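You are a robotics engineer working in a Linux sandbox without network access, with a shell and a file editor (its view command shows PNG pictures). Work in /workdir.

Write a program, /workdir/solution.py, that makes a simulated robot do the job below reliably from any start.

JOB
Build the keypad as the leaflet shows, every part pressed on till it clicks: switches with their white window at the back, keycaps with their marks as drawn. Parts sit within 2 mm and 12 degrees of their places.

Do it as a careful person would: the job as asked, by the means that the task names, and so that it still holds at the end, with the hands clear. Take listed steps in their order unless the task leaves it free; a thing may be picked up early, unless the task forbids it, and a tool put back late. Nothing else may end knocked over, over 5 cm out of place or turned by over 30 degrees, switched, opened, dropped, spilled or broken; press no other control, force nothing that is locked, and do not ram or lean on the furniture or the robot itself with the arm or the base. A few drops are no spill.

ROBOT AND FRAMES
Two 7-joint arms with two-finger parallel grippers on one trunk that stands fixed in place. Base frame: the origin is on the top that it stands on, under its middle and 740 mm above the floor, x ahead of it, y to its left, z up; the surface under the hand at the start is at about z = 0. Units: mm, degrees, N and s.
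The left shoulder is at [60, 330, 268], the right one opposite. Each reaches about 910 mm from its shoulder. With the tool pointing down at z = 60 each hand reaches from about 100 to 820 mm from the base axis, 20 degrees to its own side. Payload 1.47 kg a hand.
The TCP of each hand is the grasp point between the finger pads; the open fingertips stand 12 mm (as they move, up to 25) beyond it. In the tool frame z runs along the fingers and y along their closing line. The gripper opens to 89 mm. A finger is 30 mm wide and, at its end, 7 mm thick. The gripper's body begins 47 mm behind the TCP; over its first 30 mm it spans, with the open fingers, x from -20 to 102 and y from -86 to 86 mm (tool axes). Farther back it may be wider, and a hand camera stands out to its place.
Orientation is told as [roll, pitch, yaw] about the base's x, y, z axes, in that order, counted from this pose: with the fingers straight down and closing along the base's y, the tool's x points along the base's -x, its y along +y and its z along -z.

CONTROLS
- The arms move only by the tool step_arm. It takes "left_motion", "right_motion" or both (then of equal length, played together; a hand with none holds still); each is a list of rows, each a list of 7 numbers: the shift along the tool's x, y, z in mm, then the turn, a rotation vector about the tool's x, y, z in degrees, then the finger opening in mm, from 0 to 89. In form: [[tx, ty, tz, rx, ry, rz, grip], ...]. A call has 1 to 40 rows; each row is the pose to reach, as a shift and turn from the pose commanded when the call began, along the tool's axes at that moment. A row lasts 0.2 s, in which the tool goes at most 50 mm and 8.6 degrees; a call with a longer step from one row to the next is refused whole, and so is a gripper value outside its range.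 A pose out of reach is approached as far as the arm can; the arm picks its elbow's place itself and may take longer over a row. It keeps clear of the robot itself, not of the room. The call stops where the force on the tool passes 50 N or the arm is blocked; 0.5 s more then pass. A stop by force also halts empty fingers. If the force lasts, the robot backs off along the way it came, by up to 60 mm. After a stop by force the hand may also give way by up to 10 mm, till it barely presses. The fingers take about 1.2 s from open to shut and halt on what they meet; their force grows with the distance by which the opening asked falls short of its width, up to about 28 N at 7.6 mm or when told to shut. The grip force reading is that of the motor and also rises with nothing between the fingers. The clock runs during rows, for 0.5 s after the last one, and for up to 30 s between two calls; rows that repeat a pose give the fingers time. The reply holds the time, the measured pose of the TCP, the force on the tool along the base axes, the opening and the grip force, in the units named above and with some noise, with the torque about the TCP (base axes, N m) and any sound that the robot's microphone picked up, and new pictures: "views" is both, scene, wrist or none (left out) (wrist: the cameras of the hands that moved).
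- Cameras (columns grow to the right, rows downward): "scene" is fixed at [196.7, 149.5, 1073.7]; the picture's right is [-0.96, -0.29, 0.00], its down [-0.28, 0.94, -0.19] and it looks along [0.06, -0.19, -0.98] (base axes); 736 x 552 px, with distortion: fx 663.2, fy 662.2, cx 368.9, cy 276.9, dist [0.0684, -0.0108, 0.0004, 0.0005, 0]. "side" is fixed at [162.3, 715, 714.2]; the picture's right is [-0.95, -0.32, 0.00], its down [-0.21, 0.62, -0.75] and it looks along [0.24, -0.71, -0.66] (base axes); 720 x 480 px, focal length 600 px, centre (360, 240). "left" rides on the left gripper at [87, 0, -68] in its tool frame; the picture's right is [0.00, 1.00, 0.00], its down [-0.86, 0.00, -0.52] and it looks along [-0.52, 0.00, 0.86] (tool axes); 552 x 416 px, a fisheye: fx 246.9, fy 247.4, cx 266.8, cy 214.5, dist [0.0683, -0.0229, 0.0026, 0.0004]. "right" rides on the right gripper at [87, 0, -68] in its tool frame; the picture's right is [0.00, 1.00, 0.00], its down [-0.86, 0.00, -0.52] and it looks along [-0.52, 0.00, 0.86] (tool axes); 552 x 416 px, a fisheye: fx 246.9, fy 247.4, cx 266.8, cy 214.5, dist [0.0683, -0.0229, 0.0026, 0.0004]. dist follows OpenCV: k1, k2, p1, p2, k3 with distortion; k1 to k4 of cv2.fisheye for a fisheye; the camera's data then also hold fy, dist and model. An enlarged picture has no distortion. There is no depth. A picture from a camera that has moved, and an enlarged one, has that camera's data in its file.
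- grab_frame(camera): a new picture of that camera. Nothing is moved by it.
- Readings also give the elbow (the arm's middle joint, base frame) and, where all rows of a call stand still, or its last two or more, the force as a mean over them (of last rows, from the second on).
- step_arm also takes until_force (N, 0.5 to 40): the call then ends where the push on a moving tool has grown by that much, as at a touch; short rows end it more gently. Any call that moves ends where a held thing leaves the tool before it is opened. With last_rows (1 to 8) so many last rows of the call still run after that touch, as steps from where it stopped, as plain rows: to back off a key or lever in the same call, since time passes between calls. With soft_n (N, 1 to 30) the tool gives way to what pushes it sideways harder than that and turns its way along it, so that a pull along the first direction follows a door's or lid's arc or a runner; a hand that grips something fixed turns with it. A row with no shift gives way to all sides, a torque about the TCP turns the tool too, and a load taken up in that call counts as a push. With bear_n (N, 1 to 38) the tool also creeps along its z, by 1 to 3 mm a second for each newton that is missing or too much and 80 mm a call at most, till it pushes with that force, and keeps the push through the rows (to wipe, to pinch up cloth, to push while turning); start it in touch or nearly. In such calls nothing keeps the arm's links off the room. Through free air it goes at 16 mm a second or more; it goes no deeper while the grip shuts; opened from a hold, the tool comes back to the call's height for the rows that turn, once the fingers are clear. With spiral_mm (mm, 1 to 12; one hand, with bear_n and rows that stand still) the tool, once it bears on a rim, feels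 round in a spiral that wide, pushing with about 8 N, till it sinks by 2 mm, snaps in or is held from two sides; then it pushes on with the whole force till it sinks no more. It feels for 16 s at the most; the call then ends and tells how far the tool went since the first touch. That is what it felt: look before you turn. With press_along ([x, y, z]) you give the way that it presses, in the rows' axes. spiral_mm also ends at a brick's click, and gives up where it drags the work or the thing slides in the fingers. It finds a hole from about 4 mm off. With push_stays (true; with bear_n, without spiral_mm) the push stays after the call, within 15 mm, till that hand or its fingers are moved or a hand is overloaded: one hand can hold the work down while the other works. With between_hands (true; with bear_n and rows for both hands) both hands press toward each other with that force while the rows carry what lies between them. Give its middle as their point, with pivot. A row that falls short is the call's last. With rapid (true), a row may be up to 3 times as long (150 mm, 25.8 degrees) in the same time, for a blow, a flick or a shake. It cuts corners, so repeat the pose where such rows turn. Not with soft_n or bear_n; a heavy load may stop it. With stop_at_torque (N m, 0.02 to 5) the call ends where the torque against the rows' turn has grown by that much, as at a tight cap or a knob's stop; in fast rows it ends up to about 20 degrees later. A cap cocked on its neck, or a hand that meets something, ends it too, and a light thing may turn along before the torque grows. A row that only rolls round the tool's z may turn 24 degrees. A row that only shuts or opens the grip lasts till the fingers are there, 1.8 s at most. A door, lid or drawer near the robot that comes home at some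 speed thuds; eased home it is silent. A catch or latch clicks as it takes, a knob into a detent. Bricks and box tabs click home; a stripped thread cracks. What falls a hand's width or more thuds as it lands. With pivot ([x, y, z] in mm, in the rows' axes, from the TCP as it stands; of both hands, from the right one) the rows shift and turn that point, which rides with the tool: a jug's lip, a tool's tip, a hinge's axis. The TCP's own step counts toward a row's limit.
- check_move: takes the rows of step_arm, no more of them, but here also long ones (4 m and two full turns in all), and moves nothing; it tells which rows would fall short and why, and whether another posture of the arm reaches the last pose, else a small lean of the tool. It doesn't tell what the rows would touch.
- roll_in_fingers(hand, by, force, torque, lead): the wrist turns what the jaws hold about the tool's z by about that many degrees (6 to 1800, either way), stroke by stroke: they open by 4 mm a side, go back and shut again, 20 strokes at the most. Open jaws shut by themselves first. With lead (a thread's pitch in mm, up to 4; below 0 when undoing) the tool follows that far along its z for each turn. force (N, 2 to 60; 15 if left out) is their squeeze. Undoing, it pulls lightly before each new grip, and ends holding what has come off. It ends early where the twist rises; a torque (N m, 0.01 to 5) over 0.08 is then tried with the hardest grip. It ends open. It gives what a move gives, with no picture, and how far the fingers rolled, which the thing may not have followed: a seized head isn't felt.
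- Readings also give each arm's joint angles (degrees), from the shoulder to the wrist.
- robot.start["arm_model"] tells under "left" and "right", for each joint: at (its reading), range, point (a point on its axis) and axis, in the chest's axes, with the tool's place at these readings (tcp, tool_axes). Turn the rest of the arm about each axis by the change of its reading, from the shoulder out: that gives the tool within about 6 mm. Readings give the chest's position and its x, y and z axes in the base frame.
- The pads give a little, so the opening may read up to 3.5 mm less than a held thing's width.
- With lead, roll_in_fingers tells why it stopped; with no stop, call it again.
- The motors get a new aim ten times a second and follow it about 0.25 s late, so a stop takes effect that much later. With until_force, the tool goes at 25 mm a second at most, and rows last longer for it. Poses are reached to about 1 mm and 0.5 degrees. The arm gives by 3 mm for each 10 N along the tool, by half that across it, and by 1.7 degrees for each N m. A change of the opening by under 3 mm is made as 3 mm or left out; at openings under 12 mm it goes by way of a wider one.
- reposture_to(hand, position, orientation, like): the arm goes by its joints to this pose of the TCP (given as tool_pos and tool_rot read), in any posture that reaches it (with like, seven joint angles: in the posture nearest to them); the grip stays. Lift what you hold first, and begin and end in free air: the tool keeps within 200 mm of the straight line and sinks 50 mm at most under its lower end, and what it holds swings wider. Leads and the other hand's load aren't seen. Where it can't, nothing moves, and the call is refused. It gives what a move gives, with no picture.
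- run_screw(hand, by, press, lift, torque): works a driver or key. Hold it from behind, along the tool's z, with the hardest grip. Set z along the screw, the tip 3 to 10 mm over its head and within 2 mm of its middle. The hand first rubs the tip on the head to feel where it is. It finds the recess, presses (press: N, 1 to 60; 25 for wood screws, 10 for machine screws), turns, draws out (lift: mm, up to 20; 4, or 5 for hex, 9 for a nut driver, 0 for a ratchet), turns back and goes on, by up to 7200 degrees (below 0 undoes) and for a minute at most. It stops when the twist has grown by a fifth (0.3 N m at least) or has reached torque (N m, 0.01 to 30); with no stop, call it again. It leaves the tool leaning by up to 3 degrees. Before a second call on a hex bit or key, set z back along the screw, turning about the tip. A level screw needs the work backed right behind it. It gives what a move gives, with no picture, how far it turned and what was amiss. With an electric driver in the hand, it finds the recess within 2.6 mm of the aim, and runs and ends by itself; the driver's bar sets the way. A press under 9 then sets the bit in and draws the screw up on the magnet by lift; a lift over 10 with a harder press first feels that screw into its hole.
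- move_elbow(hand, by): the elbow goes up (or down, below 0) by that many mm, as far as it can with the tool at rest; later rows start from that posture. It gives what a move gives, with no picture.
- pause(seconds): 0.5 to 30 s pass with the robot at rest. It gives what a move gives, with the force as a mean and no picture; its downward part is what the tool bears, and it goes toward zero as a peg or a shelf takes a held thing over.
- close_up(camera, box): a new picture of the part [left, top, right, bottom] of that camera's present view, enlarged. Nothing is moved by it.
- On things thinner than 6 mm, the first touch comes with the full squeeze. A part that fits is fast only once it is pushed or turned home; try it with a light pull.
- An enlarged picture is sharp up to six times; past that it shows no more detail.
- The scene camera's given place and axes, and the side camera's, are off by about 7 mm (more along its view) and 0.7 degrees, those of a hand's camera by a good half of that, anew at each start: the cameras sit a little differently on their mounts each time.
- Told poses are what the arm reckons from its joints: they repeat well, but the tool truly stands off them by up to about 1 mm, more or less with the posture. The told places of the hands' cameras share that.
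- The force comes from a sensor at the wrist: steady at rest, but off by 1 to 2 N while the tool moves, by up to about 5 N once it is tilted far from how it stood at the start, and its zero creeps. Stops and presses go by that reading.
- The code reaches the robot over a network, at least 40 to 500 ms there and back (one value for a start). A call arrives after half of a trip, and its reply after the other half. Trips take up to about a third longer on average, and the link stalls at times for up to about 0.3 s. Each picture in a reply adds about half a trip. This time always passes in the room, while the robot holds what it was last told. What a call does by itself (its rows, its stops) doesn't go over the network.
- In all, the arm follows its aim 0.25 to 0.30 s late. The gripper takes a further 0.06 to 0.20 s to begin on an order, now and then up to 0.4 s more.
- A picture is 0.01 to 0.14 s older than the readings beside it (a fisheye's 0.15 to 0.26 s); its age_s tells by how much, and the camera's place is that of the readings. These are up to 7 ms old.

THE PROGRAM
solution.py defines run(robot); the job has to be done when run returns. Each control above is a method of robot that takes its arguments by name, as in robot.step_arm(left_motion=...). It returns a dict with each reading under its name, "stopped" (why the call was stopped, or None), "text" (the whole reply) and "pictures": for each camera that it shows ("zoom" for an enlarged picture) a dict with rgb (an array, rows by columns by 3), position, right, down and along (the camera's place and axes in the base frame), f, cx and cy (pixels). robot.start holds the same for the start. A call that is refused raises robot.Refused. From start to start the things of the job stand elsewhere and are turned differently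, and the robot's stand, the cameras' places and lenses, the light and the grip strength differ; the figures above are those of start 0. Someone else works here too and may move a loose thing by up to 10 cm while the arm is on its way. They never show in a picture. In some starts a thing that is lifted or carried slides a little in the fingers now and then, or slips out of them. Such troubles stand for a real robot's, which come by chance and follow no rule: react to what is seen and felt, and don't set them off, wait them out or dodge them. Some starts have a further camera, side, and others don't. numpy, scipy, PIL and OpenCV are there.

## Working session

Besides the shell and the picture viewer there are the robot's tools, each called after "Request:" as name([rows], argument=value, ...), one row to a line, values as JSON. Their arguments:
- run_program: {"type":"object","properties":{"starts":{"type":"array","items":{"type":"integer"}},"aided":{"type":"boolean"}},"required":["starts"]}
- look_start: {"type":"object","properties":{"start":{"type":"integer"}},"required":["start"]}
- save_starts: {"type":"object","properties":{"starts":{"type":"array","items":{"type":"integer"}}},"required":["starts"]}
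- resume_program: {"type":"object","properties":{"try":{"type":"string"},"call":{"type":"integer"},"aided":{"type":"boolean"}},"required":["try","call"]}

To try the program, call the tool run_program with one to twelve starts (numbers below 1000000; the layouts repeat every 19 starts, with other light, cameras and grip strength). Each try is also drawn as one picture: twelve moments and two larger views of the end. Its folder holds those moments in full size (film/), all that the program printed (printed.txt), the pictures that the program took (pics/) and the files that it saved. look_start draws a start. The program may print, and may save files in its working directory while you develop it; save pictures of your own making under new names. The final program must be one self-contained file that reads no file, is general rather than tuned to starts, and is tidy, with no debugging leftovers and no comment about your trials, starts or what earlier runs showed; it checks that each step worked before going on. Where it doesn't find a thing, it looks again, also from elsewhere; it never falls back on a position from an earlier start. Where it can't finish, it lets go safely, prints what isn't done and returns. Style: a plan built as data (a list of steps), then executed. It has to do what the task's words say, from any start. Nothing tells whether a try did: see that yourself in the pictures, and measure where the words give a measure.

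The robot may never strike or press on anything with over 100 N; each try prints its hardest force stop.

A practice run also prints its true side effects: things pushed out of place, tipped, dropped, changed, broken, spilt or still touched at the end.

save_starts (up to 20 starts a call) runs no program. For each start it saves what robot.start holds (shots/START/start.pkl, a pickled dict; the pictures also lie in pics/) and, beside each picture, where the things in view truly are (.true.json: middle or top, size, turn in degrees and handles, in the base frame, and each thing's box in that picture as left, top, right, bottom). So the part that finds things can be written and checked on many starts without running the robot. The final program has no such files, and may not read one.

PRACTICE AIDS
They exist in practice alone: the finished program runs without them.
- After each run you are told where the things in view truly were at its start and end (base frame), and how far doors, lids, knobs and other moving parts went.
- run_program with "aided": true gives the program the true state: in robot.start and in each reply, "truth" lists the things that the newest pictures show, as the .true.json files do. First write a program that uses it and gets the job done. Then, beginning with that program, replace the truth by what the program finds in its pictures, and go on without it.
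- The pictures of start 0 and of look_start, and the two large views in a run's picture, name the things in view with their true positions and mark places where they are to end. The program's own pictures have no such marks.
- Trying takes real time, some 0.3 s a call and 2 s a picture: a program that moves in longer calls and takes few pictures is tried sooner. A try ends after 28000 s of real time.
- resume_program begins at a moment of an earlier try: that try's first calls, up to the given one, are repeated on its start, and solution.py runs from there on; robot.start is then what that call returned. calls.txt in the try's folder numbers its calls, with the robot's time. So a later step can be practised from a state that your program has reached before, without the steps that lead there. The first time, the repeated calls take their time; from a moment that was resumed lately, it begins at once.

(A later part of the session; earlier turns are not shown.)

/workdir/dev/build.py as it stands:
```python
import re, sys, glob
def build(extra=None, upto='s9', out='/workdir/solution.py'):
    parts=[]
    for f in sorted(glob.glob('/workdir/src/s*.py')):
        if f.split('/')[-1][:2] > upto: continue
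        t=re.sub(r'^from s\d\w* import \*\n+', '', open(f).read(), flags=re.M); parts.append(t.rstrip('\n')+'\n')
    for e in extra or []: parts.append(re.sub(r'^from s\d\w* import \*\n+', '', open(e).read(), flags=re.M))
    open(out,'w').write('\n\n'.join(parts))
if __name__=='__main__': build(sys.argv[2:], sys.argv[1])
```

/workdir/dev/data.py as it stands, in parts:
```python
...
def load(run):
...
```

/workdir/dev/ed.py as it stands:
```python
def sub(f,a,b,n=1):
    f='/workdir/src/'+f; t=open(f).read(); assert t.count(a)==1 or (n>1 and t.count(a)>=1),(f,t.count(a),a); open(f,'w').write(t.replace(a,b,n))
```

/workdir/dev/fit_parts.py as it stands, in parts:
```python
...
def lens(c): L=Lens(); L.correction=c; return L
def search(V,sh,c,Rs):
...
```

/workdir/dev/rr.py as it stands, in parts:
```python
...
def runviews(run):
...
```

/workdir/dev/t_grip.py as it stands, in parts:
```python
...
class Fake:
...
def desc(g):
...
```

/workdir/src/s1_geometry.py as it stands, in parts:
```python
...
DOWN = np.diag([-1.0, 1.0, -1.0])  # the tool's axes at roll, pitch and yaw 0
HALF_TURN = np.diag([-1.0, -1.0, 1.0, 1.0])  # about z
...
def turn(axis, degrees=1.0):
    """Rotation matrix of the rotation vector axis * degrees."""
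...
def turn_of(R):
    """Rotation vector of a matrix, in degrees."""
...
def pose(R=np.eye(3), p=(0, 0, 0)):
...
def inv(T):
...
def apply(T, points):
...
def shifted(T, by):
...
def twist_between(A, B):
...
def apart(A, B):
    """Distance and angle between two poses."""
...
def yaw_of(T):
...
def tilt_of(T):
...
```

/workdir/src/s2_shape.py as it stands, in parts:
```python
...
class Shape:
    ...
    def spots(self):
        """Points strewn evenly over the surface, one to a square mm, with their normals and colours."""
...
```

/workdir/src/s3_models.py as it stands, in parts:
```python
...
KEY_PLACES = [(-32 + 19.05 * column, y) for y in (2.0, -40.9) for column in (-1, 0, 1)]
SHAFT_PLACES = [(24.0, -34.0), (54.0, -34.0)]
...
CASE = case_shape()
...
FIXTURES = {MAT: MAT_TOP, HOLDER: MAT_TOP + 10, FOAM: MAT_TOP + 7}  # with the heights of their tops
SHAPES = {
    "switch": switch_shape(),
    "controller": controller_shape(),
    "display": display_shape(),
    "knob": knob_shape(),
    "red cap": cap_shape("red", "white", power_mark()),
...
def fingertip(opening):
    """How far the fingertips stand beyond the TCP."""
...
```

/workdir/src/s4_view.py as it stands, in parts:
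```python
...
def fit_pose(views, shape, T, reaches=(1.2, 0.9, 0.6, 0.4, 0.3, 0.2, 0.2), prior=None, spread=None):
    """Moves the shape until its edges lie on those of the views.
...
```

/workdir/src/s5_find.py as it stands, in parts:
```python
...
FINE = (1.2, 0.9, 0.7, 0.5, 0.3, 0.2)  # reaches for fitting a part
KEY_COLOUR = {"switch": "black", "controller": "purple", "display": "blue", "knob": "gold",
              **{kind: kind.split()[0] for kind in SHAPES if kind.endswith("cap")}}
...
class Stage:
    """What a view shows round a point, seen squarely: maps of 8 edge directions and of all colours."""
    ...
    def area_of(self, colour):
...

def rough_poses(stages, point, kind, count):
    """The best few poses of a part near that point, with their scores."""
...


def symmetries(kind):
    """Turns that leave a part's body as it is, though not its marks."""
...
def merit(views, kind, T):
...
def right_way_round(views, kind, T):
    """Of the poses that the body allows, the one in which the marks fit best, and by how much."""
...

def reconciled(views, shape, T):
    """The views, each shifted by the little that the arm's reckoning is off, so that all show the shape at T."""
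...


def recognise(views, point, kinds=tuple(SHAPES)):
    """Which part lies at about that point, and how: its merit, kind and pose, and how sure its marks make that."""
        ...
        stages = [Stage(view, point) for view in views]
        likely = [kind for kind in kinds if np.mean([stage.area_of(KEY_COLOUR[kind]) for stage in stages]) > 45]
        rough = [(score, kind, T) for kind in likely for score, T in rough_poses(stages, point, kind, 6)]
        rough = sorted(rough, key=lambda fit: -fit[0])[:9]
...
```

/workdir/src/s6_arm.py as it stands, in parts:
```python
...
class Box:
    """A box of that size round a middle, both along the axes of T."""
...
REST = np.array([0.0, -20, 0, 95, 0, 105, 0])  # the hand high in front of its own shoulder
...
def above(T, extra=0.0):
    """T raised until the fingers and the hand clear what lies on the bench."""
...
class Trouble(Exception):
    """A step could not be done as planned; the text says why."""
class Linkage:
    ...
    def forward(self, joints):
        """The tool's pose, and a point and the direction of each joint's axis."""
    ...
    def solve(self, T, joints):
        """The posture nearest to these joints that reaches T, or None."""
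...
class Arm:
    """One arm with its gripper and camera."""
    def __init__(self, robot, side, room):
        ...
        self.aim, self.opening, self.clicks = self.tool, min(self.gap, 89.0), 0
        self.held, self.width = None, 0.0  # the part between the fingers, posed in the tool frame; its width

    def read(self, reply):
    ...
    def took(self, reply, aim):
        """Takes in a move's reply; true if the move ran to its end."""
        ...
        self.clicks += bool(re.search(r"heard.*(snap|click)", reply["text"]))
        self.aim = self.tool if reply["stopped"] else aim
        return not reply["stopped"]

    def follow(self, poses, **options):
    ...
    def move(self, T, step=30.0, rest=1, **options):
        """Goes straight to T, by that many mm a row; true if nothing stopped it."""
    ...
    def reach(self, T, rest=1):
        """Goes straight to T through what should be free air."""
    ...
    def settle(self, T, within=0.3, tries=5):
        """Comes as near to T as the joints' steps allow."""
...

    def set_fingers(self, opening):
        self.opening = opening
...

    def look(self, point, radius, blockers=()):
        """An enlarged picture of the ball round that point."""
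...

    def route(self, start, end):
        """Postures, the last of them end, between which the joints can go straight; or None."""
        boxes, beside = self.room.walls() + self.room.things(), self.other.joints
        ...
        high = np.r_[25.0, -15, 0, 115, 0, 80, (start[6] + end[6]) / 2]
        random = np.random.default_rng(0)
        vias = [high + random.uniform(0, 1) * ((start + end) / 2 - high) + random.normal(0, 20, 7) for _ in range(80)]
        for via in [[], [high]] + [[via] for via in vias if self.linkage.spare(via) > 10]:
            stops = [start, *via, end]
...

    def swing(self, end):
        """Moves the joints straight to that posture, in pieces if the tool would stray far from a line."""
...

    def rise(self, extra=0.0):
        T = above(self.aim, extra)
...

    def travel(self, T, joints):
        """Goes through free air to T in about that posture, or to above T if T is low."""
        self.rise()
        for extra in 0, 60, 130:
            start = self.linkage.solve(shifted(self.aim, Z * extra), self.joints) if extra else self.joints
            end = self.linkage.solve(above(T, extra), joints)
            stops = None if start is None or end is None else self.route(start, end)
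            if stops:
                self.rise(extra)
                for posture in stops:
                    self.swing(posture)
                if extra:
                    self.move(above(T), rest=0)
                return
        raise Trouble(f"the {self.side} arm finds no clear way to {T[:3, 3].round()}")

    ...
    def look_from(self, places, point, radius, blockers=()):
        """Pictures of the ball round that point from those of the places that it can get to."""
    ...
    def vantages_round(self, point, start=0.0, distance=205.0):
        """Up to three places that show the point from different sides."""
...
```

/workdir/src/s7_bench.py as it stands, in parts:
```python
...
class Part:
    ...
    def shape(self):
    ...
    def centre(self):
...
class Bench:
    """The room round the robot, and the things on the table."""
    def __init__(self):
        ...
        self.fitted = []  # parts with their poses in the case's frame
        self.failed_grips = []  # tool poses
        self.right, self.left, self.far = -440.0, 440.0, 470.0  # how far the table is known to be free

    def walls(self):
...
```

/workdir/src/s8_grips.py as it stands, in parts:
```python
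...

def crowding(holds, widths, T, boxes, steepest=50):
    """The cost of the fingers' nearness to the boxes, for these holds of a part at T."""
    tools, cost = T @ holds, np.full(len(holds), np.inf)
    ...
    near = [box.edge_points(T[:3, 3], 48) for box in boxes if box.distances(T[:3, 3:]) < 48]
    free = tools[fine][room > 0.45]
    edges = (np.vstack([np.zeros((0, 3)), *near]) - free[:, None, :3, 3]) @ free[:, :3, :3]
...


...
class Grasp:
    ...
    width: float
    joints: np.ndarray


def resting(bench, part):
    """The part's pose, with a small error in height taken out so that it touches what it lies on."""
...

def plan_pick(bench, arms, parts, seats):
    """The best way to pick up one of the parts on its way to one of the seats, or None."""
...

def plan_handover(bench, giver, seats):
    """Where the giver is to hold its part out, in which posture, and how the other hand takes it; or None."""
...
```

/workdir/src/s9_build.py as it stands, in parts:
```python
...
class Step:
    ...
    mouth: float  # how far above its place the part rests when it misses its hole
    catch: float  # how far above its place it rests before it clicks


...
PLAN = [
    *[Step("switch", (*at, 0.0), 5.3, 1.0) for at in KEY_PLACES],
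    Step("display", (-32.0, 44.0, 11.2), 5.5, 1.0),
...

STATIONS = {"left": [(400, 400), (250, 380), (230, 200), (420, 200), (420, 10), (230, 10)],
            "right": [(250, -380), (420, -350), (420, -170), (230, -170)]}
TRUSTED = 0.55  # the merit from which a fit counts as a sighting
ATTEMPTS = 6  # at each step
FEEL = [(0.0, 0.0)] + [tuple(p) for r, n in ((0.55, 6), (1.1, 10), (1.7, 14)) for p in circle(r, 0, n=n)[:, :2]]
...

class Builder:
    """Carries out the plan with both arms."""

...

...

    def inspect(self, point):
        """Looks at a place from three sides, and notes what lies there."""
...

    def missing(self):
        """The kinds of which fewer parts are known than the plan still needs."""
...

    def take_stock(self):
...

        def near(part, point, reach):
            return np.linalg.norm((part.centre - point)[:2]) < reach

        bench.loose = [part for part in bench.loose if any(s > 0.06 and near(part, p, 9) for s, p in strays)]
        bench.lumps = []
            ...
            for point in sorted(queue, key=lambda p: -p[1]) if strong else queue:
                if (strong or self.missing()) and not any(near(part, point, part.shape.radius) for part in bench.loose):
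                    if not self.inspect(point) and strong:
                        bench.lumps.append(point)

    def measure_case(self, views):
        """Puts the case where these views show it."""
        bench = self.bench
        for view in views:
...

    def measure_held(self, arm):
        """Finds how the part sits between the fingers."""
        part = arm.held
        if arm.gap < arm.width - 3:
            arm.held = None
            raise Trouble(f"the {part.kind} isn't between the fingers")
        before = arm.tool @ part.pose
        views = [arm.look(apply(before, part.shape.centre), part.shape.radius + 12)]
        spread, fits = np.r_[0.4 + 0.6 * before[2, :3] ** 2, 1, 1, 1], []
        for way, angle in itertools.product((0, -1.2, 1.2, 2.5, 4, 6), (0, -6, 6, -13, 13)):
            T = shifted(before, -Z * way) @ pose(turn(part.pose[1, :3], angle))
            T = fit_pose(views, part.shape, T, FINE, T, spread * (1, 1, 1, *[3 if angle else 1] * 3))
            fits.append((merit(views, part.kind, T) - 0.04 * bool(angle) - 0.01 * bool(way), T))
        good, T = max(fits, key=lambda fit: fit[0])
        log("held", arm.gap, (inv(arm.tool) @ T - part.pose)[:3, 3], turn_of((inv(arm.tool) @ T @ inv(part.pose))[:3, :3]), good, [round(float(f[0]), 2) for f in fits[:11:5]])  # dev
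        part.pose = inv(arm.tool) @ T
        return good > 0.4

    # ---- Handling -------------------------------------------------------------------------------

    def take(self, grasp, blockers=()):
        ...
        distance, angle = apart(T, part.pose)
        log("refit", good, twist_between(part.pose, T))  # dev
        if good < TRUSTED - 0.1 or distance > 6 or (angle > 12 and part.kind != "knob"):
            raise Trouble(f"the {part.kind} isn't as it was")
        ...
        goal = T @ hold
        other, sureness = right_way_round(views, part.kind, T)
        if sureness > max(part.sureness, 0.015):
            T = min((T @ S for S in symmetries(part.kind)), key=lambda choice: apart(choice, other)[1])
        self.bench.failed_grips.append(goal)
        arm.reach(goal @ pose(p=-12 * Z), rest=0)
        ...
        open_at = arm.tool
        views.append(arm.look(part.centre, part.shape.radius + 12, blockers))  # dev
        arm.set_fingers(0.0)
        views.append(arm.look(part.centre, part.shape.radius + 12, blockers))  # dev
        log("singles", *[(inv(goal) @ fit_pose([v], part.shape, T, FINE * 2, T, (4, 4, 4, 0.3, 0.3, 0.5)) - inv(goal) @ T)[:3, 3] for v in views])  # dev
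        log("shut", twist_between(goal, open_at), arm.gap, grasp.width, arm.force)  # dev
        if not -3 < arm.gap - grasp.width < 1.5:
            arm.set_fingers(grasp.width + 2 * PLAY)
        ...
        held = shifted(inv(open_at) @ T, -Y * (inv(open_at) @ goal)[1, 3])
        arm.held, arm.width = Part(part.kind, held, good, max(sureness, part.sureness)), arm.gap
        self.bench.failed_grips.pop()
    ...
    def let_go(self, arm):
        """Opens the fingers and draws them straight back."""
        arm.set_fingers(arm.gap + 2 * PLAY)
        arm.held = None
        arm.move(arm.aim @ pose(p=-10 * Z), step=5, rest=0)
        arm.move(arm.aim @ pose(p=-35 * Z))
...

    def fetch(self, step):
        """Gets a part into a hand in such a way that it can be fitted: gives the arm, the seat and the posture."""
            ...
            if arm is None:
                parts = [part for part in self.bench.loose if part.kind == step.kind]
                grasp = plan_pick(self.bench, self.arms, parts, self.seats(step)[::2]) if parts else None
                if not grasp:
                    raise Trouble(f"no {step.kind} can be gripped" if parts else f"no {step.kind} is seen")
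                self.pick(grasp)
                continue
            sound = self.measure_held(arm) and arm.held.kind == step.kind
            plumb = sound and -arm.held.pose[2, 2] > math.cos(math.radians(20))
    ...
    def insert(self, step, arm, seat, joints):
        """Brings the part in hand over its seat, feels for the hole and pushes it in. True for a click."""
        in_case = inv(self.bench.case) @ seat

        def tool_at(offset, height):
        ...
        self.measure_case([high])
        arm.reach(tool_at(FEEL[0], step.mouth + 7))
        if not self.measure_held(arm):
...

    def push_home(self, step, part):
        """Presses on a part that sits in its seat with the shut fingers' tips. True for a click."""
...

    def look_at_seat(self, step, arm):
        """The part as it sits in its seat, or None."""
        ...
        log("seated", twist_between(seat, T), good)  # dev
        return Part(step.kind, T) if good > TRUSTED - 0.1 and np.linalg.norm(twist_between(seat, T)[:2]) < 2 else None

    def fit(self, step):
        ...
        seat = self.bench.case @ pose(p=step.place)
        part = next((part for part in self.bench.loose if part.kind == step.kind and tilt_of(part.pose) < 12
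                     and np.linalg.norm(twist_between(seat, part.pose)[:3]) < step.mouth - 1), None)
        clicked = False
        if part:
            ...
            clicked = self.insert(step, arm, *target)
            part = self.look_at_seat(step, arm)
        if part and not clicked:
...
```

```bash
cd /workdir; dev/lg 017_start17 'inspect.*display|handover|pick' 0 175 | tail -12; cat dev/rr.py | head -30; tail -3 runs/017_start17/calls.txt | cut -c1-200; grep -n -i -B3 -A3 "refus" runs/017_start17/calls.txt | cut -c1-330 | head -12
```

```text
 32 inspect left 3 [487.5 88.5 13.] display 0.9 0.29 [494.5 85.9 12.37] 30.72 160.03
 68 pick left switch [408.01 64.18 17.33] 0.17 3.48 14.38 [0. 0. 1.53] [0. 0. -1.]
 78 pick left switch [273.59 78.27 16.88] 0.12 3.59 14.38 [4.5 0. 1.53] [0. 0. -1.]
 88 pick left switch [282.1 214.62 19.09] 0.13 4.41 14.3 [6. 0. 2.03] [0. 0. -1.]
 98 pick left switch [352.26 165.04 18.98] 0.32 3.76 14.3 [0. 0. 2.03] [0. 0. -1.]
108 pick left switch [221.61 148.12 17.23] 0.07 4.59 14.38 [4.5 0. 1.53] [0. 0. -1.]
118 pick left switch [385.21 222.18 17.19] 0.19 7.45 14.13 [6. 0. 3.03] [0. 0. -1.]
146 pick left switch [359.3 45.74 15.34] 98.35 10.53 13.6 [5.98 0. -15.] [1. 0. -0.]
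151 handover left [-0.74 0.08 -0.67] 14.3 [6. 0. 2.03] [0. 0. -1.]
from data import *
from s9_build import *
def runviews(run):
    M=pickle.load(open(run+'/meta.pkl','rb')); F=sorted(glob.glob(run+'/pics/*zoom.png'),key=lambda f:int(f.split('/')[-1].split('_')[0]))
    def get(k):   # k = number in the log (1-based count of pictures taken)
        m=M[k-1]; l=Lens.__new__(Lens); l.mount=m['mount']; l.mat_colour=m['mat']
        v=View(dict(rgb=np.ascontiguousarray(cv2.imread(F[k-1])[...,::-1]),f=m['f'],cx=m['cx'],cy=m['cy']),m['tool'],l,[(hand_shape(m['gap']),m['tool'])]); v.meta=m; return v
    return M,get
if __name__=='__main__':
    run=glob.glob('/workdir/runs/'+sys.argv[1]+'*')[0]; M,get=runviews(run); ks=[int(a) for a in sys.argv[2:]]; ims=[]
    for k in ks:
        v=get(k); m=v.meta; it=[(SHAPES[m['held'][0]],v.tool@m['held'][1])] if m['held'] and m['by']=='measure_held' else []
        ims.append(overlay(v,it))
    mont(ims,min(4,len(ks)),380,False,labels=[f"{k} {M[k-1]['side']} {M[k-1]['by']}" for k in ks])
823 1192.4 s step_arm
824 1192.6 s close_up
825 1203.1 s reposture_to
```

```bash
cd /workdir/dev; python rr.py 017_start17 30 31 32 158
```

```text
(no output)
```

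View /workdir/dev/v.png

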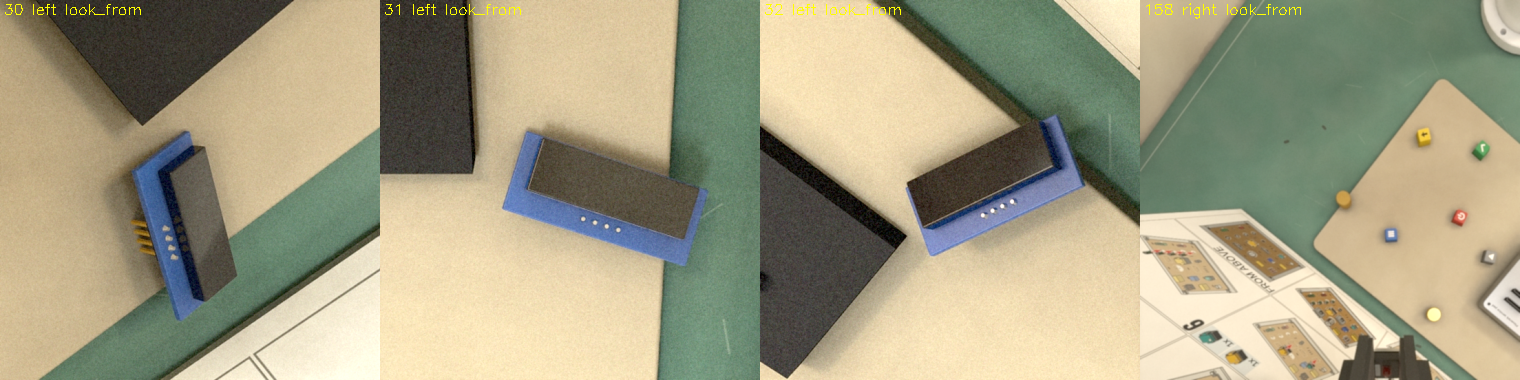

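```bash
cd /workdir/dev; cat > e1.py <<'EOF'
from ed import sub
# ---- arm
sub('s6_arm.py','''        self.aim = self.tool if reply["stopped"] else aim
        return not reply["stopped"]
''','''        self.aim = self.tool if reply["stopped"] or aim is None else aim
        if self.held and (f"({self.side} hand): the held thing left" in reply["text"] or self.gap < self.width - 3):
            kind, self.held = self.held.kind, None
            self.room.falls.append(self.tool[:3, 3])
            raise Trouble(f"the {kind} slipped out of the {self.side} hand")
        return not reply["stopped"]
''')
sub('s6_arm.py','''    def set_fingers(self, opening):''','''    def bear(self, along, newtons, rows, **options):
        """Pushes in that direction with so many newtons, for that many rows."""
        motion = {self.side + "_motion": [[0.0] * 6 + [float(self.opening)]] * rows}
        along = (along @ self.tool[:3, :3]).tolist()
        self.took(self.robot.step_arm(**motion, bear_n=newtons, press_along=along, **options), None)

    def set_fingers(self, opening):''')
sub('s6_arm.py','''    def route(self, start, end):
        """Postures, the last of them end, between which the joints can go straight; or None."""''','''    def route(self, start, end, refusals):
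        """Postures, the last of them end, between which the joints can go straight; or None."""''')
sub('s6_arm.py','np.random.default_rng(0)','np.random.default_rng(refusals)')
sub('s6_arm.py','for via in [[], [high]] + [[via]','for via in [[], [high]][refusals:] + [[via]')
a=open('/workdir/src/s6_arm.py').read()
i,j=a.index('    def swing(self, end):'),a.index('    def rise(self')
sub('s6_arm.py',a[i:j],'''    def swing(self, end, splits=2):
        """Moves the joints straight to that posture, in pieces if need be. False if the robot finds no way."""
        middle = (self.joints + end) / 2
        first, halfway, T = (self.linkage.forward(joints)[0] for joints in (self.joints, middle, end))
        bulge = np.linalg.norm((first + T)[:3, 3] / 2 - halfway[:3, 3])
        if bulge > 120 or halfway[2, 3] < min(first[2, 3], T[2, 3]) - 25:
            return self.swing(middle, splits) and self.swing(end, splits)
        angles = Rotation.from_matrix(T[:3, :3] @ DOWN).as_euler("xyz", degrees=True)
        try:
            reply = self.robot.reposture_to(hand=self.side, position=T[:3, 3].tolist(),
                                            orientation=angles.tolist(), like=end.tolist())
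        except self.robot.Refused as refusal:  # dev
            print("    refused", refusal, self.side, self.joints.round(), end.round(), self.other.joints.round())  # dev
            return splits > 0 and self.swing(middle, splits - 1) and self.swing(end, splits - 1)  # dev
        except self.robot.Refused:
            return splits > 0 and self.swing(middle, splits - 1) and self.swing(end, splits - 1)
        if not self.took(reply, T):
            raise Trouble(f"the {self.side} arm was stopped on its way: {reply['stopped']}")
        return True

''')
a=open('/workdir/src/s6_arm.py').read()
i,j=a.index('        self.rise()\n        for extra in 0, 60, 130:'),a.index('        raise Trouble(f"the {self.side} arm finds no clear way')
sub('s6_arm.py',a[i:j],'''        self.rise()
        refusals = 0
        for extra in 0, 60, 130, 60, 0:
            start = self.linkage.solve(above(self.aim, extra), self.joints) if extra else self.joints
            end = self.linkage.solve(above(T, extra), joints)
            stops = None if start is None or end is None else self.route(start, end, refusals)
            if stops:
                self.rise(extra)
                if all(self.swing(posture) for posture in stops):
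                    return self.move(above(T), rest=0) if extra else None
                refusals += 1
''')
sub('s6_arm.py','''                    return self.move(above(T), rest=0) if extra else None
''','''                    if extra:
                        self.reach(above(T), rest=0)
                    return
''')
# ---- bench
sub('s7_bench.py','''        self.failed_grips = []  # tool poses
''','''        self.failed_grips, self.falls = [], []  # tool poses; points from which a part has fallen
''')
# ---- grips
sub('s8_grips.py','''def crowding(holds, widths, T, boxes, steepest=50):
    """The cost of the fingers' nearness to the boxes, for these holds of a part at T."""''','''def rough_grips(part):
    """Grips from above that take a part by its outline, as it lies: good enough to carry it to a freer place."""
    points, rows = part.shape.spots[0], []
    for way, (yaw, lean) in enumerate(itertools.product(range(0, 180, 10), (0, -20, 20))):
        R = part.pose[:3, :3].T @ turn(Z, yaw) @ DOWN @ turn(Y, lean)
        x, y, z = (points @ R).T
        for aside, short in itertools.product(range(-15, 16, 3), range(-2, 9)):
            middle, depth = part.shape.centre @ R[:, 0] + aside, z.max() - short
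            inward = np.minimum(15.9 - np.abs(x - middle), depth - z)
            if (inward > 2.5).sum() > len(points) / 5:
                low, high = y[inward > 1].min(), y[inward > 1].max()
                ends = [np.c_[x, z][(inward > 2.5) & (np.abs(y - face) < 0.7)][:200] for face in (low, high)]
                askew = np.linalg.norm(ends[0][:, None] - ends[1], axis=-1).min(initial=np.inf) / (high - low)
                if askew < 0.8 and np.abs(y[inward > -0.6] - (low + high) / 2).max() < (high - low) / 2 + 1.5:
                    rows.append((pose(R, R @ (middle, (low + high) / 2, depth - fingertip(high - low))), high - low,
                                 8 * askew + 0.1 * abs(aside) + 0.2 * short, np.inf, way))
    return np.array(rows, GRIP)


def crowding(holds, widths, T, boxes, steepest=50, least=0.45):
    """The cost of the fingers' nearness to the boxes, for these holds of a part at T."""''')
a=open('/workdir/src/s8_grips.py').read()
open('/workdir/src/s8_grips.py','w').write(a.replace('room > 0.45','room > least'))
sub('s8_grips.py','''    joints: np.ndarray

''','''    joints: np.ndarray
    firm: bool = True  # whether the pads lie flat on the part, so that it stays as it is

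''')
a=open('/workdir/src/s8_grips.py').read()
i,j=a.index('def plan_pick('),a.index('def plan_handover')
sub('s8_grips.py',a[i:j],'''def picking_costs(bench, part, choices):
    """The cost of each of these grips where the part lies; more for those like one that has failed."""
    holds = choices["pose"]
    costs = choices["cost"] + crowding(holds, choices["width"], resting(bench, part), bench.walls() + bench.things(part))
    for failed in inv(part.pose) @ np.reshape(bench.failed_grips, (-1, 4, 4)):
        alike = (np.abs(holds[:, :3, 1] @ failed[:3, 1]) > 0.9) & (holds[:, :3, 2] @ failed[:3, 2] > 0.98)
        costs += DETOUR * alike * np.exp(-np.linalg.norm(holds[:, :3, 3] - failed[:3, 3], axis=1) ** 2 / 72)
    return costs


def easiest(arms, options, firm=True):
    """The best grasp of the options, each a cost, a part, a grip and the poses that the part may go to; or None."""
    best = Grasp(np.inf, *[None] * 5)
    for cost, part, grip, goals in sorted(options, key=lambda option: option[0]):
        for arm, hold in itertools.product(arms, (grip["pose"], grip["pose"] @ HALF_TURN)):
            total = cost + 0.5 * arm.parked
            if total < best.cost:
                extra, joints = effort(arm, part.pose @ hold, grip["width"])
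                if total + extra < best.cost:
                    extra += min([effort(arm, goal @ hold, grip["width"])[0] for goal in goals], default=0)
                if total + extra < best.cost:
                    best = Grasp(total + extra, arm, part, hold, grip["width"], joints, firm)
    return best if best.arm else None


def plan_pick(bench, arms, parts, seats):
    """The best way to pick up one of the parts on its way to one of the seats, or None."""
    kind, options = parts[0].kind, []
    choices = grips(kind)
    fitting, setting = onward_costs(bench, kind, seats, choices)
    routes = [(fitting, seats), (setting, standing_places(bench, kind, 1)),
              (np.minimum(handing_costs(choices, np.minimum(fitting, setting)), 5 * DETOUR), [])]
    for part in parts:
        if kind == "knob":
            part.pose = part.pose @ pose(turn(Z, math.degrees(math.atan2(part.pose[2, 1], part.pose[2, 0]))))
        here = picking_costs(bench, part, choices)
        options += [(cost, part, grip, goals) for onward, goals in routes
                    for cost, grip in best_of_each_way(choices, here + onward)]
    return easiest(arms, options)


def plan_clearing(bench, arms, part):
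    """A rough grasp of a part that is hemmed in, or else of a neighbour that hems it in; or None."""
    for other in sorted(bench.loose, key=lambda other: np.linalg.norm(other.centre - part.centre)):
        if np.linalg.norm(other.centre - part.centre) < part.shape.radius + other.shape.radius + 20:
            choices = rough_grips(other)
            best = best_of_each_way(choices, picking_costs(bench, other, choices))
            grasp = easiest(arms, [(cost, other, grip, []) for cost, grip in best], firm=False)
            if grasp:
                return grasp
    return None


def plan_placing(arm, places):
    """Of these poses for the part in hand, the one that is easiest to reach, and the posture; or None."""
    hold, best = inv(arm.held.pose), (np.inf, None)
    for place in places:
        cost = crowding(hold[None], np.array([arm.gap]), place, arm.room.things(), 62, -0.3)[0]
        if cost < best[0]:
            extra, joints = effort(arm, place @ hold, arm.gap)
            best = min(best, (cost + extra, (place, joints)), key=lambda choice: choice[0])
    return best[1]


''')
# ---- build
f='s9_build.py'
sub(f,'''    catch: float  # how far above its place it rests before it clicks
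''','''    drag: float = 0.0  # the newtons that it takes to get it past the mouth
''')
a=open('/workdir/src/'+f).read()
i,j=a.index('    *[Step("switch"'),a.index(']\n\nSTATIONS')
sub(f,a[i:j],'''    *[Step("switch", (*at, 0.0), 5.3) for at in KEY_PLACES],
    Step("display", (-32.0, 44.0, 11.2), 5.5, drag=14),
    Step("controller", (40.0, 30.0, 11.0), 5.6, drag=14),
    *[Step(cap, (*at, 6.8), 3.5) for cap, at in zip(CAPS, KEY_PLACES)],
    *[Step("knob", (*at, 2.5), 10.3) for at in SHAFT_PLACES],
''')
sub(f,'ATTEMPTS = 6','ATTEMPTS = 8')
a=open('/workdir/src/'+f).read()
i,j=a.index('    def inspect(self'),a.index('    def missing(')
sub(f,a[i:j],'''    def views_round(self, point, radius, start=0.0, distance=205.0):
        """Pictures of a place from up to three sides, by the arm that gets round it best."""
        plans = [(arm, arm.vantages_round(point, start, distance)) for arm in self.arms]
        arm, places = max(plans, key=lambda plan: len(plan[1]) - 0.3 * plan[0].parked
                          - 0.002 * abs(plan[0].linkage.shoulder[1] - point[1]))
        if not arm.held:
            arm.opening = 89.0
        return arm.look_from(places, point, radius, [(CASE, self.bench.case), *self.bench.on_case()])

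    def inspect(self, point):
        """Looks at a place closely and notes what lies there; true if that is a part."""
        for start in 0, 22:
            views = self.views_round(point, 38, start)
            good, kind, T, sureness = recognise(views, point) if len(views) > 1 else (0.0, None, None, 0.0)
            log("inspect", len(views), point, kind, good, sureness, *([] if T is None else [T[:3, 3], tilt_of(T), yaw_of(T)]))  # dev
            if good > TRUSTED:
                part = Part(kind, T, good, sureness)
                if self.bench.is_new(part):
                    self.bench.loose.append(part)
                return True
            if kind is None:
                break
        return False

    def comb(self, middle):
        """Seeks the missing parts round a point by their shapes, where their colours may not stand out."""
        views, found = self.views_round(middle, 110, 10 * self.surveys, 240), []
        for offset in np.mgrid[-81:82:18, -81:82:18, 0:1].reshape(3, -1).T:
            point = (middle + offset) * (1, 1, 0) + Z * (self.bench.level_at(middle + offset) + 7)
            stages = [Stage(view, point) for view in views]
            for kind in likely_kinds(stages, self.missing()) if len(views) > 1 else []:
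                (score, T), = rough_poses(stages, point, kind, 1)
                part = Part(kind, fit_pose(views, SHAPES[kind], T, FINE))
                if self.bench.is_new(part):
                    found.append((merit(views, kind, part.pose), part))
        found.sort(key=lambda fit: -fit[0])
        log("comb", middle, [(round(good, 2), part.kind, part.centre.round()) for good, part in found[:4]])  # dev
        for good, part in found[:4]:
            if good > TRUSTED - 0.1 and part.kind in self.missing() and self.bench.is_new(part):
                self.inspect(part.centre)

''')
sub(f,'near(part, p, 9) for s, p in strays)]','near(part, p, 0.75) for s, p in strays)]')
sub(f,'''            return np.linalg.norm((part.centre - point)[:2]) < reach
''','''            return np.linalg.norm((part.centre - point)[:2]) < reach * part.shape.radius
''')
sub(f,'near(part, point, part.shape.radius)','near(part, point, 1.0)')
sub(f,'''                        bench.lumps.append(point)
''','''                        bench.lumps.append(point)
        for point in [*bench.falls[::-1], bench.case[:3, 3], *[T[:3, 3] for T in bench.fixtures.values()]]:
            if self.missing():
                self.comb(point * (1, 1, 0) + Z * bench.level_at(point))
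''')
a=open('/workdir/src/'+f).read()
i,j=a.index('    def measure_held(self'),a.index('    # ---- Handling')
sub(f,a[i:j],'''    def measure_held(self, arm):
        """Finds how the part sits between the fingers; false if the picture doesn't bear that out."""
        part = arm.held
        before = arm.tool @ part.pose
        views = [arm.look(apply(before, part.shape.centre), part.shape.radius + 12)]
        spread, fits = np.r_[0.4 + 0.6 * before[2, :3] ** 2, 1, 1, 1], []
        for way, angle in itertools.product((0, -1.2, 1.2, 2.5, 4, 6), (0, -2.5, 2.5, -6, 6, -13, 13)):
            T = shifted(before, -Z * way) @ pose(turn(part.pose[1, :3], angle))
            T = fit_pose(views, part.shape, T, FINE, T, spread * (1, 1, 1, *[3 if abs(angle) > 3 else 1] * 3))
            moved, turned = apart(T, before)
            fits.append((merit(views, part.kind, T) - 0.012 * min(moved, 3) - 0.01 * min(turned, 5), T))
        good, T = max(fits, key=lambda fit: fit[0])
        log("held", arm.gap, (inv(arm.tool) @ T - part.pose)[:3, 3], turn_of((inv(arm.tool) @ T @ inv(part.pose))[:3, :3]), good, [round(float(f[0]), 2) for f in fits[:15:7]])  # dev
        T, part.sureness = turned_to_marks(views, part, T)
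        part.pose = inv(arm.tool) @ T
        return good > 0.4

''')
sub(f,'''        log("refit", good, twist_between(part.pose, T))  # dev
        if good < TRUSTED - 0.1 or distance''','''        log("refit", good, merit(views[1:], part.kind, T), twist_between(part.pose, T))  # dev
        if min(good, merit(views[1:], part.kind, T)) < TRUSTED - 0.1 or distance''')
sub(f,'''        other, sureness = right_way_round(views, part.kind, T)
        if sureness > max(part.sureness, 0.015):
            T = min((T @ S for S in symmetries(part.kind)), key=lambda choice: apart(choice, other)[1])
''','''        T, sureness = turned_to_marks(views, part, T)
''')
a=open('/workdir/src/'+f).read()
i,j=a.index('        views.append(arm.look(part.centre, part.shape.radius + 12, blockers))  # dev'),a.index('        log("shut"')
sub(f,a[i:j],'        arm.set_fingers(0.0)\n')
sub(f,'if not -3 < arm.gap - grasp.width < 1.5:','if not (-3 if grasp.firm else 4 - grasp.width) < arm.gap - grasp.width < 1.5:')
sub(f,'good, max(sureness, part.sureness)), arm.gap','good, sureness), arm.gap')
sub(f,'''        arm.set_fingers(arm.gap + 2 * PLAY)
        arm.held = None
''','''        arm.held = None
        arm.set_fingers(arm.gap + 2 * PLAY)
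''')
sub(f,'''                parts = [part for part in self.bench.loose if part.kind == step.kind]
                grasp = plan_pick(self.bench, self.arms, parts, self.seats(step)[::2]) if parts else None
                if not grasp:
                    raise Trouble(f"no {step.kind} can be gripped" if parts else f"no {step.kind} is seen")
                self.pick(grasp)
                continue
''','''                self.pick_one(step)
                continue
''')
sub(f,'''    def fetch(self, step):''','''    def pick_one(self, step):
        """Picks up a part for the step or, if all are hemmed in, makes room."""
        parts = sorted((part for part in self.bench.loose if part.kind == step.kind), key=lambda part: -part.merit)
        parts = parts[:sum(other.kind == step.kind for other in self.todo)]
        if not parts:
            raise Trouble(f"no {step.kind} is seen")
        grasp = (plan_pick(self.bench, self.arms, parts, self.seats(step)[::2])
                 or next(filter(None, (plan_clearing(self.bench, self.arms, part) for part in parts)), None))
        if not grasp:
            raise Trouble(f"no {step.kind} can be gripped")
        self.pick(grasp)
        if not grasp.firm:
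            self.inspect(self.put_back(grasp.arm))

    def fetch(self, step):''')
a=open('/workdir/src/'+f).read()
i,j=a.index('        arm.reach(tool_at(FEEL[0], step.mouth + 7))'),a.index('    def push_home')
sub(f,a[i:j],'''        for k, offset in enumerate(FEEL[::3] if step.drag else FEEL):
            if k % (1 if step.drag else 7) == 0:
                arm.reach(tool_at(FEEL[0], step.mouth + 7))
                if not self.measure_held(arm):
                    raise Trouble(f"the {step.kind} has shifted in the fingers")
                self.measure_case([high] * (k == 0) + [view_of_case(seat[:3, 3], 60)])
            arm.move(tool_at(offset, step.mouth + 1.2))
            arm.settle(tool_at(offset, step.mouth + 1.2), 0.2)
            free, lead, down = arm.force, arm.aim[:3, 3] - arm.tool[:3, 3], -self.bench.case[:3, 2]
            off = twist_between(tool_at(FEEL[0], step.mouth + 1.2), arm.tool)[:2]  # dev
            if step.drag:
                arm.bear(down, step.drag, 8, soft_n=1)
            else:
                arm.move(shifted(tool_at(offset, step.mouth - 2.3), lead), step=0.8, rest=2)
            log("peck", np.array(offset), off, twist_between(tool_at(FEEL[0], height()), arm.tool), height(), (arm.force - free) @ arm.tool[:3, :3], arm.clicks - clicks)  # dev
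            if height() < step.mouth - 1.6 and (step.drag or arm.force[2] - free[2] < 3):
                break
            arm.move(shifted(arm.aim, Z * 3.5), rest=0)
        else:
            raise Trouble(f"the {step.kind} doesn't go in")
        if step.drag and arm.clicks == clicks:
            arm.bear(down, step.drag + 5, 3)
        elif arm.clicks == clicks:
            if height() > 3:
                arm.move(shifted(arm.aim, down * (height() - 2)), step=1, rest=2, until_force=5)
            self.press(arm, down, 17, height() + 2)
        log("height", height(), twist_between(tool_at(FEEL[0], height()), arm.tool)[:2], arm.clicks - clicks)  # dev
        self.let_go(arm)
        return arm.clicks > clicks

''')
sub(f,'''        in_case = inv(self.bench.case) @ seat
''','''        in_case, clicks = inv(self.bench.case) @ seat, arm.clicks
''')
sub(f,'def look_at_seat(self, step, arm):','def look_at_seat(self, step, arm, clicked):')
sub(f,'''        return Part(step.kind, T) if good > TRUSTED - 0.1 and np.linalg''','''        seen = good > TRUSTED + (-0.1 if clicked else 0.05)
        return Part(step.kind, T) if seen and np.linalg''')
sub(f,'self.look_at_seat(step, arm)','self.look_at_seat(step, arm, clicked)',2)
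sub(f,'''        part = next((part for part in self.bench.loose if part.kind == step.kind and tilt_of(part.pose) < 12
                     and np.linalg.norm(twist_between(seat, part.pose)[:3]) < step.mouth - 1), None)
''','''        part = next((part for part in self.bench.loose if part.kind == step.kind and in_hole(step, seat, part.pose)), None)
''')
sub(f,'''        return Part(step.kind, T) if seen and np.linalg.norm(twist_between(seat, T)[:2]) < 2 else None''','''        return Part(step.kind, T) if seen and in_hole(step, seat, T) else None''')
sub(f,'''class Builder:''','''def in_hole(step, seat, T):
    """Whether a part at T has found its hole, the right way round, though it may not be home."""
    miss = twist_between(seat, T)
    turned = tilt_of(inv(seat) @ T) if step.kind == "knob" else min(
        apart(seat, T @ S)[1] for S in [pose(), HALF_TURN][:1 + (step.kind == "blue cap")])
    return np.linalg.norm(miss[:2]) < 1.7 and -3 < miss[2] < step.mouth - 1 and turned < 10


class Builder:''')
# ---- find
sub('s5_find.py','''        likely = [kind for kind in kinds if np.mean([stage.area_of(KEY_COLOUR[kind]) for stage in stages]) > 45]
        rough = [(score, kind, T) for kind in likely for''','''        rough = [(score, kind, T) for kind in likely_kinds(stages, kinds) for''')
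sub('s5_find.py','''def rough_poses(''','''def likely_kinds(stages, kinds):
    """Those of the kinds whose main colour shows."""
    return [kind for kind in kinds if np.mean([stage.area_of(KEY_COLOUR[kind]) for stage in stages]) > 45]


def rough_poses(''')
sub('s5_find.py','''def reconciled(''','''def turned_to_marks(views, part, T):
    """T, turned if these views show the part's marks more surely than it was known; and the sureness then."""
    other, sureness = right_way_round(views, part.kind, T)
    if sureness < max(part.sureness, 0.015) or part.kind == "knob":
        return T, part.sureness
    return min((T @ S for S in symmetries(part.kind)), key=lambda choice: apart(choice, other)[1]), sureness


def reconciled(''')
EOF
python e1.py && cat > hook.py <<'EOF'
np.set_printoptions(suppress=True, linewidth=250, precision=2)
import pickle, time, traceback, sys, json, os
_CFG = json.load(open('/workdir/dev/cfg.json'))
_run, _look, _META, _STATES, _CALLS = run, Arm.look, [], [], [0]
def _spy(self, point, radius, blockers=()):
    v = _look(self, point, radius, blockers)
    _META.append(dict(side=self.side, f=v.f, cx=v.middle[0] + .5, cy=v.middle[1] + .5, tool=v.tool, gap=self.gap, mount=self.lens.mount.copy(), mat=self.lens.mat_colour,
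                      point=point, radius=radius, by=sys._getframe(1).f_code.co_name, held=self.held and (self.held.kind, self.held.pose.copy()), case=self.room.case))
    return v
Arm.look = _spy
_took = Arm.took
def _spy2(self, reply, aim):
    odd = [l for l in reply['text'].splitlines() if not re.match(r'(left|right)_|(left|right) joints allow|time_s|chest|heard: snap$|pictures?|$', l)]
    if odd or reply['stopped']: print('REPLY', self.side, round(reply['time_s']), odd)
    _CALLS[1:] = [reply['time_s']]
    return _took(self, reply, aim)
Arm.took = _spy2
_LOG = open('log.txt', 'w')
def print(*a, **k): _LOG.write(f'{len(_META):3d} ' + ' '.join(str(x) for x in a).strip() + '\n'); _LOG.flush()
class _Robot:
    def __init__(s, robot, start): s.robot, s.start, s.Refused = robot, start, robot.Refused
    def __getattr__(s, k):
        def call(**a):
            r = getattr(s.robot, k)(**a); _CALLS[0] += 1; return r
        return call
def _state(B):
    b = dict(B.bench.__dict__); b['fixtures'] = [B.bench.fixtures.get(k) for k in FIXTURES]; b['cloths'] = [c.__dict__ for c in b['cloths']]
    for k in 'loose', 'fitted': b[k] = [p.__dict__ for p in b[k]]
    arms = [dict({k: v for k, v in a.__dict__.items() if k not in ('robot', 'room', 'other', 'linkage', 'lens', 'held')}, lens=a.lens.__dict__, held=a.held and a.held.__dict__) for a in B.arms]
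    return copy.deepcopy(dict(bench=b, arms=arms, todo=[PLAN.index(s) for s in B.todo], surveys=B.surveys))
def _restore(B, S):
    b = copy.deepcopy(S['bench']); b['fixtures'] = {k: T for k, T in zip(FIXTURES, b['fixtures']) if T is not None}
    def box(d): x = Box.__new__(Box); x.__dict__.update(d); return x
    b['cloths'] = [box(d) for d in b['cloths']]
    for k in 'loose', 'fitted': b[k] = [Part(**d) for d in b[k]]
    B.bench.__dict__.update(b); B.todo = [PLAN[k] for k in S['todo']]; B.surveys = S['surveys']
    for a, d in zip(B.arms, copy.deepcopy(S['arms'])):
        a.lens.__dict__.update(d.pop('lens')); h = d.pop('held'); a.held = h and Part(**h); a.__dict__.update(d)
def _wrap(name):
    f = getattr(Builder, name)
    def g(self, *a):
        _STATES.append(dict(_state(self), at=name, call=_CALLS[0], pic=len(_META))); print('STATE', len(_STATES) - 1, name, 'call', _CALLS[0], 't', _CALLS[1:])
        return f(self, *a)
    setattr(Builder, name, g)
for _n in 'take_stock', 'pick_one', 'insert': _wrap(_n)
_init = Builder.__init__
def _init2(self, robot):
    _init(self, robot)
    if _CFG.get('only'): self.todo = [PLAN[k] for k in _CFG['only']]
    if _CFG.get('resume'):
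        S = pickle.load(open(f"/workdir/runs/{_CFG['resume'][0]}/states.pkl", 'rb'))[1][_CFG['resume'][1]]; _restore(self, S); _CALLS[0] = S['call']
        if S['at'] != 'take_stock': self.take_stock = lambda: self.__dict__.pop('take_stock')
Builder.__init__ = _init2
def run(robot):
    start = pickle.load(open(f"/workdir/runs/{_CFG['resume'][0]}/states.pkl", 'rb'))[0] if _CFG.get('resume') else dict(robot.start)
    try: _run(_Robot(robot, start))
    except BaseException: _LOG.write(traceback.format_exc()); raise
    finally:
        pickle.dump(_META, open('meta.pkl', 'wb')); pickle.dump((start, _STATES), open('states.pkl', 'wb')); _LOG.close()
        L = open('log.txt').readlines()
        for l in [l for l in L if 'Trouble' in l][:4] + [l for l in L if re.search('Not done|built|Error', l)][:1]: sys.stdout.write(l[:90].rstrip() + '\n')
EOF
cat > t_rough.py <<'EOF'
from rr import *
from t_grip import Fake, desc
M,get=runviews('/workdir/runs/017_start17'); B=Bench(); B.case=M[31]['case']
S=[get(k) for k in range(137,147)]; print([v.meta['radius'] for v in S]); B.find_fixtures(S); B.measure_room(S)
V=[get(k) for k in (30,31,32)]; g,kind,T,s=recognise(V,V[0].meta['point']); B.loose=[Part(kind,T)]
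rb=Fake(17); L,R=Arm(rb,'left',B),Arm(rb,'right',B); L.other,R.other=R,L; L.joints=R.joints=REST
print(plan_pick(B,(L,R),B.loose,[B.case@pose(p=(-32,44,11.2))]))
c=grips(kind); h=picking_costs(B,B.loose[0],c); print(np.isfinite(h).sum(), B.far)
t=time.time(); g=plan_clearing(B,(L,R),B.loose[0]); print(time.time()-t, desc(g), (T@g.hold).round(2))
EOF
python t_rough.py
```

```text
[200, 200, 200, 200, 200, 200, 200, 200, 200, 200]
None
13 532.5
0.4376373291015625 r c1.4 w16.4 tip[ 0.  -2.2 -1.6] lean31 axy tool0 J3,5=0,-0 [[ -0.94   0.34  -0.   494.89]
 [  0.34   0.94  -0.    86.95]
 [  0.     0.    -1.    35.25]
 [  0.     0.     0.     1.  ]]
```

```bash
cd /workdir/dev; cat > e2.py <<'EOF'
from ed import sub
sub('s6_arm.py','or self.gap < self.width - 3):','or self.gap < 1):')
sub('s6_arm.py','''        self.held, self.width = None, 0.0  # the part between the fingers, posed in the tool frame; its width''','''        self.held = None  # the part between the fingers, posed in the tool frame''')
sub('s9_build.py','arm.held, arm.width = Part(part.kind, held, good, sureness), arm.gap','arm.held = Part(part.kind, held, good, sureness)')
EOF
python e2.py; echo '{"only":[0,1,6,7,8,9,14,15]}' > cfg.json; cd ..; python dev/build.py s9 dev/hook.py; python -m pyflakes solution.py 2>/dev/null | head; python -c "import solution" 2>&1 | tail -3; rm -f log.txt
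```

```text
(no output)
```

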